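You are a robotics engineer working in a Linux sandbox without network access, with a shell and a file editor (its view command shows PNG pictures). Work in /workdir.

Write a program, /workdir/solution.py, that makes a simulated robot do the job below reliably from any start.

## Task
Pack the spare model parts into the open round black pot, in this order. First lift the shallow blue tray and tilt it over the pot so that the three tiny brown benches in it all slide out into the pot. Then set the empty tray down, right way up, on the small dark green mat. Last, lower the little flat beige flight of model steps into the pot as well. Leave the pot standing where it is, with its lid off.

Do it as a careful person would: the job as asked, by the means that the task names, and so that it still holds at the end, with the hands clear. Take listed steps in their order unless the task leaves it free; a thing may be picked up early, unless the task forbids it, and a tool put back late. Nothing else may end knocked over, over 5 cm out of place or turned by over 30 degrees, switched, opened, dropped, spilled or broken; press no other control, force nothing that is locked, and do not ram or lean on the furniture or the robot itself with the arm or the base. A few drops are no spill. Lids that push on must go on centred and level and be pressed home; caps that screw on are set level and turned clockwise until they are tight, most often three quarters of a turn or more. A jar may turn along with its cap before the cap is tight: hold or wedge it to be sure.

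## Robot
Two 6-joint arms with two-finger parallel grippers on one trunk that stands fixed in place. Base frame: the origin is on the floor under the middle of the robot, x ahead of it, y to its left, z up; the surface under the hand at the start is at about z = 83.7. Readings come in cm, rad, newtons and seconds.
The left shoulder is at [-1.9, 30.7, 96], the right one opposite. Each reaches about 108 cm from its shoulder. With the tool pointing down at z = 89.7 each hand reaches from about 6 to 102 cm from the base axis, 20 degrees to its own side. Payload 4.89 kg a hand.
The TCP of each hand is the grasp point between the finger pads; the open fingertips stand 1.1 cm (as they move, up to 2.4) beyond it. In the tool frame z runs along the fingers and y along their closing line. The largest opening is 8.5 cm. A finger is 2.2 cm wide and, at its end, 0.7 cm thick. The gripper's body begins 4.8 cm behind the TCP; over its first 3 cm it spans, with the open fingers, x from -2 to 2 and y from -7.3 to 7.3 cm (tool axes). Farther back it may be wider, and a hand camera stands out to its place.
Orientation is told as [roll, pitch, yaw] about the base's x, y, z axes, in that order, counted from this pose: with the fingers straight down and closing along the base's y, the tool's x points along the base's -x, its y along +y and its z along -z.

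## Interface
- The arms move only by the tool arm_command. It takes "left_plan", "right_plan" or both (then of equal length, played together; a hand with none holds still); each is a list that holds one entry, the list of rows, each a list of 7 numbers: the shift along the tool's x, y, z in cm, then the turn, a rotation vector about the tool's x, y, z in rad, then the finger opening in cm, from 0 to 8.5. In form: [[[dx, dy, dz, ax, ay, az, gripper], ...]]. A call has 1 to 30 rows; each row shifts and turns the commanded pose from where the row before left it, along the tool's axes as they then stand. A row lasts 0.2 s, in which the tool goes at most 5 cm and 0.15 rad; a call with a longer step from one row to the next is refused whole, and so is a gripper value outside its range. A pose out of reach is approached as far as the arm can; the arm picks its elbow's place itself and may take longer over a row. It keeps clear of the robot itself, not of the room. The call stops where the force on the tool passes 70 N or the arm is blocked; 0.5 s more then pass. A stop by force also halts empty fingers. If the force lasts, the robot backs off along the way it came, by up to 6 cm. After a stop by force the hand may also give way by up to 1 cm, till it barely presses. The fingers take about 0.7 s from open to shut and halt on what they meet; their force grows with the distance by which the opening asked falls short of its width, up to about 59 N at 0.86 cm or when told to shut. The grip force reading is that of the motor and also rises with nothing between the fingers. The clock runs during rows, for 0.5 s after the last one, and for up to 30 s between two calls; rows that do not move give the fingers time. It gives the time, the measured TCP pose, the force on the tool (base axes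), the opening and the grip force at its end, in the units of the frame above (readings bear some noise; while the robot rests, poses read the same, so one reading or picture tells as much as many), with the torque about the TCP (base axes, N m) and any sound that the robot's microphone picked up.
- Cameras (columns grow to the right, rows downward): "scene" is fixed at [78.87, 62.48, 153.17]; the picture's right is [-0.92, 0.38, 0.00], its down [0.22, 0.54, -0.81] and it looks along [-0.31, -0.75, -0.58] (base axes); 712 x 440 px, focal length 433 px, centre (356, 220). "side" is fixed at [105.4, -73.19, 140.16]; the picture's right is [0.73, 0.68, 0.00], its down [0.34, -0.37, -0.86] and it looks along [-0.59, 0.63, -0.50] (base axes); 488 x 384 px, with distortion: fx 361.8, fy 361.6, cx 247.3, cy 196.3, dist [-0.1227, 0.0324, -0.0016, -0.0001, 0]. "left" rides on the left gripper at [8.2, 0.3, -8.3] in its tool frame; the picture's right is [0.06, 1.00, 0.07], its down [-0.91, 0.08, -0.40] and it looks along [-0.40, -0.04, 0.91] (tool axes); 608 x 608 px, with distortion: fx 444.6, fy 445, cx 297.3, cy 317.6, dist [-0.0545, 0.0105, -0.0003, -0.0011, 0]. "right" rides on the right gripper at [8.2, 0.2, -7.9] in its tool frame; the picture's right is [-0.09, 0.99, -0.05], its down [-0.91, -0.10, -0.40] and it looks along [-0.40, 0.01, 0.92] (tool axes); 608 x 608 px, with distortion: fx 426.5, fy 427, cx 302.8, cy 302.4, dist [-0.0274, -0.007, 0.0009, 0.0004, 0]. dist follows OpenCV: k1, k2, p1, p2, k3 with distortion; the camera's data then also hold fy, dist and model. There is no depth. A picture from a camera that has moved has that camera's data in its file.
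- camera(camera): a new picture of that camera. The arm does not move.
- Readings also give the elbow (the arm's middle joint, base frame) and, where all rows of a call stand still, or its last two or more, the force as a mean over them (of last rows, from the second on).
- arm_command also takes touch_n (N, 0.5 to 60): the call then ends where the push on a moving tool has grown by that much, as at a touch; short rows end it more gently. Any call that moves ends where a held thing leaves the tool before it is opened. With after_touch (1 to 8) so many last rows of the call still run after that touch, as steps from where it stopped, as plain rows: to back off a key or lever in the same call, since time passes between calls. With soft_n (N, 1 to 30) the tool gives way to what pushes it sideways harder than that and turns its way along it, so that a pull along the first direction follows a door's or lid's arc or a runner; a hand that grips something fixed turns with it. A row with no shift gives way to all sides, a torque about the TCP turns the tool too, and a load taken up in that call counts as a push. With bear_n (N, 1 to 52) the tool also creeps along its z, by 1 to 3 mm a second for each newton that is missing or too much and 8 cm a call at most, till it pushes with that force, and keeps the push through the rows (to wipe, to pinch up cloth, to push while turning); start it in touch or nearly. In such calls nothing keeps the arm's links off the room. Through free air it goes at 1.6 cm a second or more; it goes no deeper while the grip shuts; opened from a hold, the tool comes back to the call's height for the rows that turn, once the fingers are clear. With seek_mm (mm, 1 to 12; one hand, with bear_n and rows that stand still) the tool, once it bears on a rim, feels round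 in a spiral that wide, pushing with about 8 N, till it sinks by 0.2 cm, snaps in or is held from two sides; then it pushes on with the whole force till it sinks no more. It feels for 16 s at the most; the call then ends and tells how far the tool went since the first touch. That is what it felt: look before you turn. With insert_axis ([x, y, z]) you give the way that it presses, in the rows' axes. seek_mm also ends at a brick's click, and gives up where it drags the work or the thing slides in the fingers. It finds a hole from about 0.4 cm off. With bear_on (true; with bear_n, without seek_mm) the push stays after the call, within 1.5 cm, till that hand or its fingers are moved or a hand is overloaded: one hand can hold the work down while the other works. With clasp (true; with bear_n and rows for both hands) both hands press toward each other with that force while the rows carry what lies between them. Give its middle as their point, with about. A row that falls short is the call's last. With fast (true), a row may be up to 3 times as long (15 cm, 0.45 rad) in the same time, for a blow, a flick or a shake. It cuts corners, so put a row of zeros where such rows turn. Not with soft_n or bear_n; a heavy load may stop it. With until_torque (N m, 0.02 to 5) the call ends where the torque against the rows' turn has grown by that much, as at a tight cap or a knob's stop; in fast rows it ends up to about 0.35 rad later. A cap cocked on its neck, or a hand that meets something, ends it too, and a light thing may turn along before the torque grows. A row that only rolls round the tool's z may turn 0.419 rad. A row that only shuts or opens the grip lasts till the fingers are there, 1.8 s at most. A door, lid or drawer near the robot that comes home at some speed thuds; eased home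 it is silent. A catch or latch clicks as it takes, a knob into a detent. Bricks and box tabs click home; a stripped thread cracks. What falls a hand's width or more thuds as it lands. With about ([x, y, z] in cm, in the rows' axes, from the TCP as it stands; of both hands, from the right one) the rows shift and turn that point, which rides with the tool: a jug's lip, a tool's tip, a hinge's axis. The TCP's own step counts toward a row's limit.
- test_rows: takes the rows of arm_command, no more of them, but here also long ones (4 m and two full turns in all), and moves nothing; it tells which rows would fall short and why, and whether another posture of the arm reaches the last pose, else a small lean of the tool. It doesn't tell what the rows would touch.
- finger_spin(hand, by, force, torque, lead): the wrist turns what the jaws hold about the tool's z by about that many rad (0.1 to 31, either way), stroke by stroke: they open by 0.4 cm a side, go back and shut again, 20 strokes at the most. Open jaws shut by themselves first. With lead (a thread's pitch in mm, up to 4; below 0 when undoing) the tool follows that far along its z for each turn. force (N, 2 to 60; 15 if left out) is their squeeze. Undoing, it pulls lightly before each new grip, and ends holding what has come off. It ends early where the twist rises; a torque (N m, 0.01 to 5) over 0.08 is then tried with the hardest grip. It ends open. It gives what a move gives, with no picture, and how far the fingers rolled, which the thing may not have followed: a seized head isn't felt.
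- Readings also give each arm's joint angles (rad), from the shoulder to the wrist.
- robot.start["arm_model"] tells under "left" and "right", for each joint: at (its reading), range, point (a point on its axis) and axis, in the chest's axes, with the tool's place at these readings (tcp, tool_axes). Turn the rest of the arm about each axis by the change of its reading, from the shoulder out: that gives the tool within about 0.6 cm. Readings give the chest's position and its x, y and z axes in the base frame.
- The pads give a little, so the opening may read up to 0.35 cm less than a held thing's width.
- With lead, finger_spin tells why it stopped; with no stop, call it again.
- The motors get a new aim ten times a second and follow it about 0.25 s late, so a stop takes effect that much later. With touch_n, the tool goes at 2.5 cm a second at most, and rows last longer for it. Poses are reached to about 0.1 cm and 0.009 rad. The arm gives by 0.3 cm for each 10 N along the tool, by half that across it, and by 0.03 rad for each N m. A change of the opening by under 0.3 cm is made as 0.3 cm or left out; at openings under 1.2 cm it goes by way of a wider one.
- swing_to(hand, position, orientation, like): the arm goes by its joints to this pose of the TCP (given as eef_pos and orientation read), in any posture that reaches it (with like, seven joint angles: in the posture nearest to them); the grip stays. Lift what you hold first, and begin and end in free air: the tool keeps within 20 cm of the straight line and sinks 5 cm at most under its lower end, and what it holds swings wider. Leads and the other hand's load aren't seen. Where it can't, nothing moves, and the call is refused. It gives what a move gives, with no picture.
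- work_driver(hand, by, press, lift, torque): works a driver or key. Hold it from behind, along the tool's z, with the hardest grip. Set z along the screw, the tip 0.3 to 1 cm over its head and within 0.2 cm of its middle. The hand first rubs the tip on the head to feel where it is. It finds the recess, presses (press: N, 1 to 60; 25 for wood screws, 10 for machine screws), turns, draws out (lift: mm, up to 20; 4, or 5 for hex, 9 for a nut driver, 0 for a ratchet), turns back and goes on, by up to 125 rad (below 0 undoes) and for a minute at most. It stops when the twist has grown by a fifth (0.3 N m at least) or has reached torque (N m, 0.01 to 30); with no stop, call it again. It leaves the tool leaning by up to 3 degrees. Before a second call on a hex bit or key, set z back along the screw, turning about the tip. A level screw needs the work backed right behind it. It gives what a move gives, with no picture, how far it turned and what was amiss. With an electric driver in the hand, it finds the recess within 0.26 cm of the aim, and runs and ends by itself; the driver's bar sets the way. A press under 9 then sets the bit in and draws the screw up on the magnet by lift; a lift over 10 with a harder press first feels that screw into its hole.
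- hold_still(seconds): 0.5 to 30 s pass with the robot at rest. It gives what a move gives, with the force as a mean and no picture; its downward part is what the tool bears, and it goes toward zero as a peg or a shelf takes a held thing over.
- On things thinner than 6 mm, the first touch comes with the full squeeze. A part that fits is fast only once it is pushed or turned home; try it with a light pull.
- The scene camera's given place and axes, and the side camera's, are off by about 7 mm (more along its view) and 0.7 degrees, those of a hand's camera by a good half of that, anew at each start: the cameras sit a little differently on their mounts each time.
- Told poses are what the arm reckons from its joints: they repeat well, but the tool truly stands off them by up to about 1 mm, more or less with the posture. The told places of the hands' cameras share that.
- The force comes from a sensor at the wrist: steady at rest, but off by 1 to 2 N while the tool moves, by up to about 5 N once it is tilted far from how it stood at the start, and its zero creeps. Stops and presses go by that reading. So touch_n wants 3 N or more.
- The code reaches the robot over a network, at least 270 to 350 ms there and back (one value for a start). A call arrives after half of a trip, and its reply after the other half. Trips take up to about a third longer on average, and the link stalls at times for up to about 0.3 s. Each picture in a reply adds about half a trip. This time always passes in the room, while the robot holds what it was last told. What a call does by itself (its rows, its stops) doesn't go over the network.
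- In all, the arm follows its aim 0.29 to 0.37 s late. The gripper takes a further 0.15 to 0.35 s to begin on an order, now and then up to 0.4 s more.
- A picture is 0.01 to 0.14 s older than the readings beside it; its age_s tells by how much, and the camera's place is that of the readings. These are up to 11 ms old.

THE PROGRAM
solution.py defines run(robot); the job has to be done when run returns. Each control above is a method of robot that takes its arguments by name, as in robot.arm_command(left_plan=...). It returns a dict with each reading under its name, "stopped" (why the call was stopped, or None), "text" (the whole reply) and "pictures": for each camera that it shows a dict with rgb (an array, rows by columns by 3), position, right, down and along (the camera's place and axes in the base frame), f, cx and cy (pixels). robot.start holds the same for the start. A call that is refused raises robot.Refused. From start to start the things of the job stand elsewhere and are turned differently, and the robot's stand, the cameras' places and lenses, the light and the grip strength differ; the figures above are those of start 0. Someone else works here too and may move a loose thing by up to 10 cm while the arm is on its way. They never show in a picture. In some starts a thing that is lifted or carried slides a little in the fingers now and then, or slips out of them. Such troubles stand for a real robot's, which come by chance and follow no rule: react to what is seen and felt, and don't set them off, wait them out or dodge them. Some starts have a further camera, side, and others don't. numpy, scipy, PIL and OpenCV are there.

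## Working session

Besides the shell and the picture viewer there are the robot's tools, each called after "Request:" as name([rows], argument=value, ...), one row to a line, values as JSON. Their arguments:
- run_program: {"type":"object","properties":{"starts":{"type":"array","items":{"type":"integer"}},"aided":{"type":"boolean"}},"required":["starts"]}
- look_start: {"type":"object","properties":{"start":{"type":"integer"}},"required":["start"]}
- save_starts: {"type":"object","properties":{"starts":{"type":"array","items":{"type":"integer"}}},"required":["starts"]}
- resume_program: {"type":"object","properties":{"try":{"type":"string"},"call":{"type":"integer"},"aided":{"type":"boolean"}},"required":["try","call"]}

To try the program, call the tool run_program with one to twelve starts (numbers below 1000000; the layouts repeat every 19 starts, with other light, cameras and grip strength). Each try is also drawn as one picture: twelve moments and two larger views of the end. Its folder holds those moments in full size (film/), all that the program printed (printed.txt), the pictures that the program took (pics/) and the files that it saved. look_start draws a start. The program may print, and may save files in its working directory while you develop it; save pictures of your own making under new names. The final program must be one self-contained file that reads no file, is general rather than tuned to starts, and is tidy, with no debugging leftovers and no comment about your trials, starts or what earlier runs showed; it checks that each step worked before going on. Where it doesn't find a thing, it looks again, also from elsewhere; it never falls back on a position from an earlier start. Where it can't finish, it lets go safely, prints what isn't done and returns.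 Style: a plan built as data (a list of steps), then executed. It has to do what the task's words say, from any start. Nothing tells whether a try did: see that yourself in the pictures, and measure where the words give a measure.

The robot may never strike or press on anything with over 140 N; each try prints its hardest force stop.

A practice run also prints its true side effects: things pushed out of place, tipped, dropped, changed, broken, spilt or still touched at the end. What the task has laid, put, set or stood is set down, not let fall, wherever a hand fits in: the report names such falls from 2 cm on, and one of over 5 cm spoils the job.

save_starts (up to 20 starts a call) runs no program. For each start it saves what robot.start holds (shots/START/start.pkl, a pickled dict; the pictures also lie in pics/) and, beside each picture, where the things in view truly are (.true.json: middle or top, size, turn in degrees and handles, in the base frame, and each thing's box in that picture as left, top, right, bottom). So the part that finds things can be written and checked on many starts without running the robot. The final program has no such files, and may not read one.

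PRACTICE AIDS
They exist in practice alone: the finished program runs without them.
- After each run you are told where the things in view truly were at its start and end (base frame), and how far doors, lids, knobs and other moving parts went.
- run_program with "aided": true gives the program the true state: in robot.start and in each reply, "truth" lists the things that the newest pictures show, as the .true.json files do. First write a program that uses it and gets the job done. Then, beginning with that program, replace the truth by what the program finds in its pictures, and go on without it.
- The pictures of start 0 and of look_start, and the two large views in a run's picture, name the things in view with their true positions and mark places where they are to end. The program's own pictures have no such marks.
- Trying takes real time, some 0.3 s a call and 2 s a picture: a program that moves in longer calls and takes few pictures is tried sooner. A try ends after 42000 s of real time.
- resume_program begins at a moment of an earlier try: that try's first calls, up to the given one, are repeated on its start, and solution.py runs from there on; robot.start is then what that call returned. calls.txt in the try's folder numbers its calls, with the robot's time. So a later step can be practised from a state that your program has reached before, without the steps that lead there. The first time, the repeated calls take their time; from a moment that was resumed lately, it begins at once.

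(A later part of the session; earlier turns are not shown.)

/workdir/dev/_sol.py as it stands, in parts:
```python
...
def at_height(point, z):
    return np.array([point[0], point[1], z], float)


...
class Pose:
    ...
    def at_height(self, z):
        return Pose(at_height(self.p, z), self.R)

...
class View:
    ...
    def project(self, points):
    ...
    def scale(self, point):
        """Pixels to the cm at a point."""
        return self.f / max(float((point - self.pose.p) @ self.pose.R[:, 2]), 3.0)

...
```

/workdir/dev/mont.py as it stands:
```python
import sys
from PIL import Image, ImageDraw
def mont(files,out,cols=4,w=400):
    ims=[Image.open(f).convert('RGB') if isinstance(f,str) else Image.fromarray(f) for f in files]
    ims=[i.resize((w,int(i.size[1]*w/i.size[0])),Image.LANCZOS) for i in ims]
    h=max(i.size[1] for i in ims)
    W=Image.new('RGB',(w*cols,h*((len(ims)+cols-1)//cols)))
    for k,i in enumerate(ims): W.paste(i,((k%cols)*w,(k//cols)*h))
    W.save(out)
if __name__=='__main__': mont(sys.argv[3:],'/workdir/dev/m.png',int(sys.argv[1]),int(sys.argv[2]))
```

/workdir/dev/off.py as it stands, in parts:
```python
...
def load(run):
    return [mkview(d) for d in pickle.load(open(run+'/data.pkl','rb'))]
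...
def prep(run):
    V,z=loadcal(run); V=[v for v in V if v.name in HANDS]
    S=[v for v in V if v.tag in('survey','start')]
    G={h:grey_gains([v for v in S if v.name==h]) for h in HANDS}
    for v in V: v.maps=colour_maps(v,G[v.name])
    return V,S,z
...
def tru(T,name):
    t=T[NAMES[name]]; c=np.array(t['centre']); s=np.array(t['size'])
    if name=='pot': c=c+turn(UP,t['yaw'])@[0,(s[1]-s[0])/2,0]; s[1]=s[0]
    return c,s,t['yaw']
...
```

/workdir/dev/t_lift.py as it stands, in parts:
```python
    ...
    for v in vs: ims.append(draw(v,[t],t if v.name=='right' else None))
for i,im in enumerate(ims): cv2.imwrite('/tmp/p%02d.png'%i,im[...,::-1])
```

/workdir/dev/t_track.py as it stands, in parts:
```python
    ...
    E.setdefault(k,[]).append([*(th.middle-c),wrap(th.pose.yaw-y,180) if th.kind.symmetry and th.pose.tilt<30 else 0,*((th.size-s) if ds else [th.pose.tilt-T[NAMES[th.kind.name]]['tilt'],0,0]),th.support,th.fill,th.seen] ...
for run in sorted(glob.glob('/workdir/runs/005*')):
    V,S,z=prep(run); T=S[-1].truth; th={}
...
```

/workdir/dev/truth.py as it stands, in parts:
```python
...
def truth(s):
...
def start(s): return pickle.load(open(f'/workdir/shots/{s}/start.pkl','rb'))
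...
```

```bash
cd /workdir/dev && cat > t_brown.py <<'EOF'
from off import *
ims=[]
for run in sorted(glob.glob('/workdir/runs/005*')):
    V,S,z=prep(run)
    g=lambda tag,name=None:[v for v in V if v.tag==tag and name in (None,v.name)]
    for v,name in ((g('tray','left')[0],'tray'),(g('end')[0],'pot')):
        c,s,y=tru(v.truth,name); p=v.project(at_height(c,z+1)); r=7*v.scale(c); k=150/r
        A=np.array([[k,0,150-k*p[0]],[0,k,150-k*p[1]]])
        for im in (v.rgb,np.repeat((v.maps['brown']*255).astype(np.uint8)[...,None],3,2)): ims.append(cv2.warpAffine(im,A,(300,300)))
    print(run[-7:],[(b['size'],b['tilt']) for b in S[-1].truth['benches']][:1])
for i,im in enumerate(ims): cv2.imwrite('/tmp/p%02d.png'%i,im[...,::-1])
EOF
rm -f /tmp/p*.png; python3 t_brown.py && cd .. && python3 dev/mont.py 8 200 /tmp/p*.png; for r in runs/005*; do echo $r; grep -E "^## (gripped steps|in steps|open steps|out steps|tcp)" $r/log.txt | cut -c1-150; done
```

```text
_start1 [([2.7, 0.7, 1.1], 0)]
start11 [([2.6, 0.7, 1.0], 0)]
_start2 [([2.6, 0.7, 1.0], 0)]
_start3 [([3.0, 0.8, 1.1], 0)]
_start4 [([3.0, 0.8, 1.2], 0)]
_start5 [([3.0, 0.8, 1.1], 0)]
_start8 [([3.0, 0.8, 1.2], 0)]
_start9 [([3.0, 0.8, 1.2], 0)]
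runs/005_start1
## gripped steps [55.3, 35.1, 76.6] 175.0 0 inhand [2.8 0.  1.7] gap 3.89 pot [58.8, -13.4, 79.3] B [0.7, 0.7, 0.7] []
## in steps [56.0, 21.9, 76.6] -167.0 0 inhand [24.1 26.7 -6.5] gap 0.0 pot [58.8, -13.4, 79.3] B [0.7, 0.7, 0.7] []
## tcp under rim 2.510000000000005 table 76.0
## open steps [56.0, 21.9, 76.6] -167.0 0 inhand [24.1 26.7 -6.5] gap 0.4 pot [58.8, -13.4, 79.3] B [0.7, 0.7, 0.7] []
## out steps [56.0, 21.9, 76.6] -167.0 0 inhand [27.9 26.7  2.6] gap 0.4 pot [58.8, -13.4, 79.3] B [0.7, 0.7, 0.7] []
runs/005_start11
## gripped steps [61.1, 18.1, 75.8] 134.0 0 inhand [ 2.4 -0.   1.8] gap 3.71 pot [69.8, -24.5, 78.4] B [0.6, 0.6, 0.6] ['hardest press of base, trunk 
## in steps [71.5, -24.8, 77.7] 142.0 23 inhand [ 2.5 -0.   1.8] gap 3.71 pot [69.8, -24.5, 78.4] B [0.6, 0.6, 0.6] ['hardest press of base, trunk or 
## tcp under rim 1.1800000000000068 table 75.3
## open steps [72.2, -23.9, 76.6] 149.0 13 inhand [2.9 1.1 2.8] gap 4.08 pot [69.8, -24.5, 78.4] B [0.6, 0.6, 0.6] ['hardest press of base, trunk or a
## out steps [72.3, -23.9, 76.6] 150.0 13 inhand [ 6.7  1.2 12. ] gap 4.08 pot [69.9, -24.6, 78.4] B [0.6, 0.6, 0.6] ['hardest press of base, trunk or
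runs/005_start2
## gripped steps [49.3, 35.3, 75.9] 67.0 0 inhand [ 2.6 -0.   1.8] gap 3.71 pot [52.0, -27.1, 78.5] B [0.6, 0.6, 0.7] []
## in steps [50.0, -26.7, 78.2] -49.0 23 inhand [ 2.6 -0.   1.8] gap 3.71 pot [52.0, -27.1, 78.5] B [0.6, 0.6, 0.7, -12.2] ["stopped in row 8 (left ha
## tcp under rim 0.7500000000000142 table 75.4
## open steps [50.3, -27.1, 76.7] -49.0 7 inhand [ 2.7 -0.1  3.4] gap 4.09 pot [52.3, -27.8, 78.5] B [0.6, 0.6, 0.7, -12.2] []
## out steps [50.3, -27.1, 76.7] -49.0 7 inhand [ 6.6 -0.1 12.5] gap 4.09 pot [52.3, -27.8, 78.5] B [0.6, 0.6, 0.7] []
runs/005_start3
## gripped steps [60.7, 17.5, 84.8] -83.0 0 inhand [3.1 0.  1.6] gap 4.29 pot [56.7, -11.5, 87.8] B [0.8, 0.7, 0.7] []
## in steps [58.6, -10.7, 87.2] -36.0 23 inhand [2.9 0.1 1.6] gap 4.29 pot [56.7, -11.5, 87.8] B [0.8, 0.7, 0.6] ["stopped in row 15 (left hand): the 
## tcp under rim 1.6400000000000006 table 84.2
## open steps [59.1, -10.9, 85.2] -40.0 0 inhand [3.2 0.3 3.6] gap 4.63 pot [56.8, -11.5, 87.8] B [0.8, 0.7, 0.7] []
## out steps [59.1, -10.9, 85.2] -41.0 0 inhand [ 7.   0.2 12.8] gap 4.63 pot [56.8, -11.5, 87.8] B [0.8, 0.7, 0.7] []
runs/005_start4
## gripped steps [44.9, 19.3, 84.9] -152.0 0 inhand [3.2 0.  1.6] gap 4.32 pot [60.0, -22.3, 87.8] B [0.7, 0.7, 0.9] []
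## in steps [58.3, -23.6, 87.4] 136.0 26 inhand [3.2 0.  1.9] gap 4.29 pot [60.0, -22.3, 87.8] B [0.7, 0.7, 0.9] ["stopped in row 9 (left hand): the f
## tcp under rim 1.0100000000000051 table 84.2
## open steps [58.4, -23.9, 85.7] 132.0 11 inhand [ 3.6 -0.1  3.6] gap 4.68 pot [60.0, -22.3, 87.8] B [0.7, 0.7, 0.9] []
## out steps [58.4, -23.9, 85.7] 132.0 11 inhand [ 7.4 -0.1 12.8] gap 4.68 pot [60.0, -22.3, 87.8] B [0.7, 0.7, 0.9] []
runs/005_start5
## gripped steps [52.6, 23.9, 82.8] -33.0 0 inhand [ 3.  -0.   1.7] gap 4.25 pot [48.3, -19.5, 85.8] B [0.8, 0.7, 0.7] []
## in steps [49.4, -20.9, 85.2] -48.0 23 inhand [3.  0.1 1.6] gap 4.25 pot [48.3, -19.5, 85.8] B [0.8, 0.7, 0.7] ["stopped in row 13 (left hand): the 
## tcp under rim 1.4399999999999977 table 82.2
## open steps [48.8, -21.5, 83.8] -46.0 14 inhand [ 3.5 -0.8  2.9] gap 4.68 pot [48.3, -19.5, 85.8] B [0.8, 0.7, 0.7] []
## out steps [48.9, -21.6, 83.8] -45.0 14 inhand [ 7.3 -0.8 12.2] gap 4.68 pot [48.4, -19.6, 85.8] B [0.8, 0.7, 0.7] []
runs/005_start8
## gripped steps [70.2, 27.4, 84.5] 69.0 0 inhand [ 3.1 -0.1  1.6] gap 4.33 pot [55.2, -40.5, 87.5] B [0.8, 0.7, 0.7] []
## in steps [52.9, -39.7, 86.9] -52.0 22 inhand [3.2 0.  1.6] gap 4.33 pot [55.2, -40.5, 87.5] B [0.8, 0.6, 0.7] ["stopped in row 13 (left hand): the 
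## tcp under rim 1.5200000000000102 table 83.9
## open steps [54.4, -39.3, 85.5] -59.0 15 inhand [3.2 1.4 3.1] gap 4.72 pot [55.2, -40.5, 87.5] B [0.8, 0.7, 0.7] []
## out steps [54.4, -39.3, 85.5] -59.0 15 inhand [ 7.1  1.5 12.2] gap 4.72 pot [55.2, -40.5, 87.5] B [0.8, 0.7, 0.7] []
runs/005_start9
## gripped steps [67.9, 21.8, 87.1] -111.0 0 inhand [3.  0.  1.7] gap 4.25 pot [66.4, -29.5, 90.1] B [0.7, 0.7, 0.8] []
## in steps [68.2, -29.3, 89.3] 138.0 23 inhand [ 3.  -0.   1.6] gap 4.25 pot [66.4, -29.5, 90.1] B [0.7, 0.7, 0.8] ["stopped in row 15 (left hand): t
## tcp under rim 1.6299999999999955 table 86.5
## open steps [67.9, -30.1, 88.0] 127.0 13 inhand [ 3.3 -0.8  2.9] gap 4.64 pot [66.4, -29.5, 90.1] B [0.7, 0.7, 0.8] []
## out steps [67.9, -30.1, 88.0] 127.0 13 inhand [ 7.2 -0.9 12.1] gap 4.64 pot [66.4, -29.5, 90.1] B [0.7, 0.7, 0.8] []
```

View /workdir/dev/m.png

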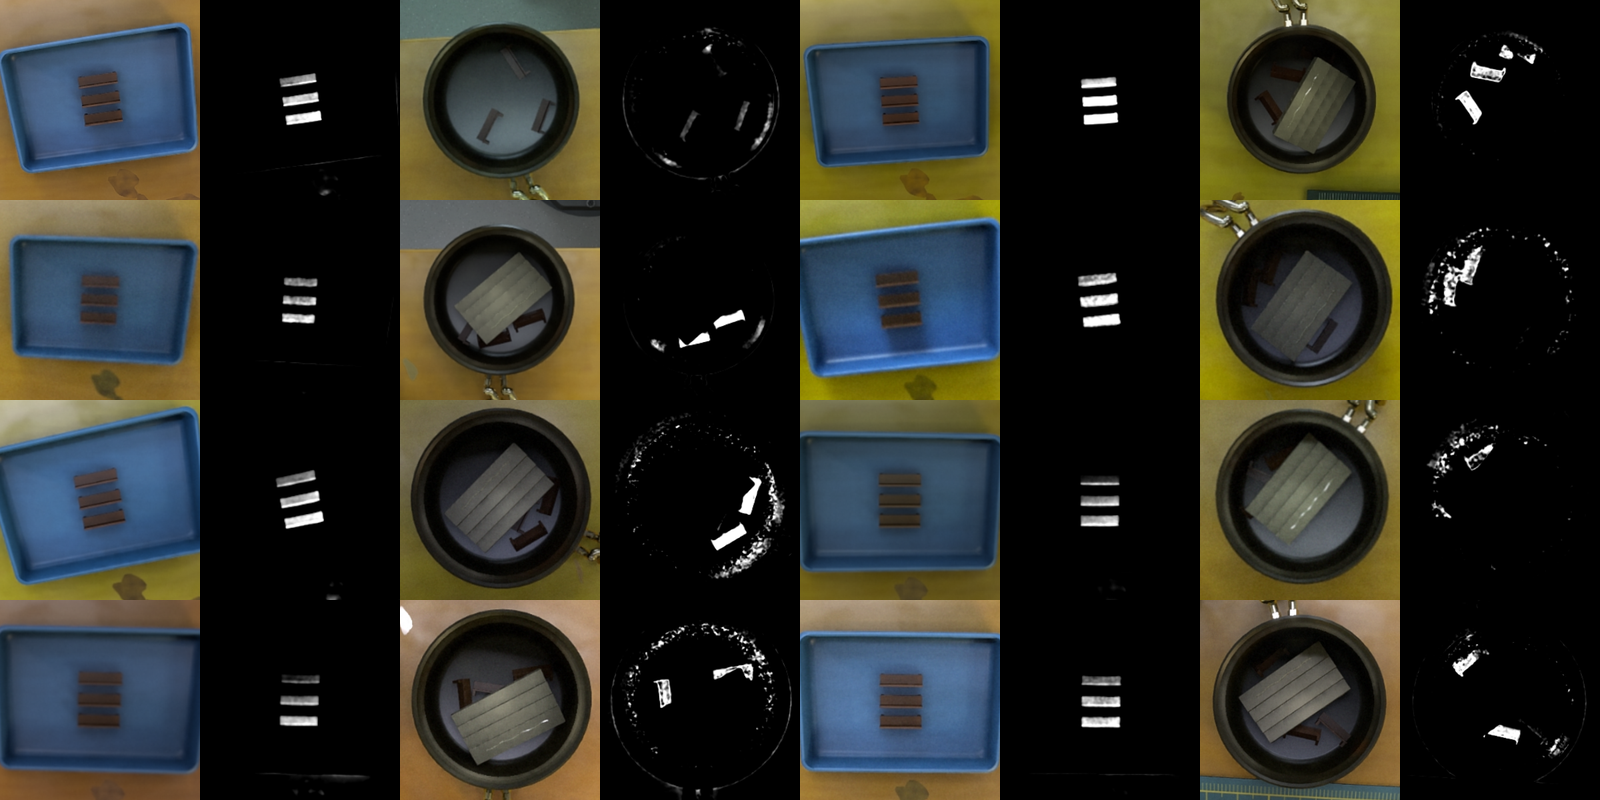

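```bash
cd /workdir && ls runs/005_start1 runs/005_start1/pics | head -30; head -20 runs/005_start1/calls.txt; df -h . | tail -1; du -sh runs; python3 - <<'EOF'
import pickle
s=pickle.load(open('/workdir/shots/0/start.pkl','rb'))
print(s['arm_model']['left']['range'], s['arm_model']['left']['point'])
EOF
```

```text
runs/005_start1:
calls.txt
data.pkl
film
film.png
log.txt
pics
printed.txt
solution.py

runs/005_start1/pics:
000_left.json
000_left.png
000_right.json
000_right.png
000_scene.json
000_scene.png
000_side.json
000_side.png
002_left.json
002_left.png
003_right.json
003_right.png
006_left.json
006_left.png
007_right.json
007_right.png
009_left.json
009_left.png
010_right.json
1 1.9 s arm_command
2 2.2 s camera
3 2.7 s camera
4 5.9 s arm_command
5 6.2 s camera
6 6.7 s camera
7 9.7 s arm_command
8 10.0 s camera
9 10.5 s camera
10 13.5 s arm_command
11 13.7 s camera
12 14.2 s camera
13 17.3 s arm_command
14 17.6 s camera
15 21.2 s arm_command
16 21.5 s camera
17 22.0 s camera
18 25.2 s arm_command
19 25.5 s camera
20 26.0 s camera
/dev/vda        252G  2.1G   80G   3% /
570M	runs
[[-2.96706, 2.96706], [-1.65806, 1.95477], [0.0, 0.0], [0.03491, 2.86234], [-1.15192, 4.76475], [-2.96706, 2.96706], [-3.05433, 3.05433]] [[6.0, 42.0, 0.0], [-1.92, 30.7, 0.0], [-1.92, 30.7, 0.0], [6.0, 41.14, 42.5], [37.76, 18.89, 48.22], [30.47, 8.49, 48.22], [38.67, 2.74, 38.24]]
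```

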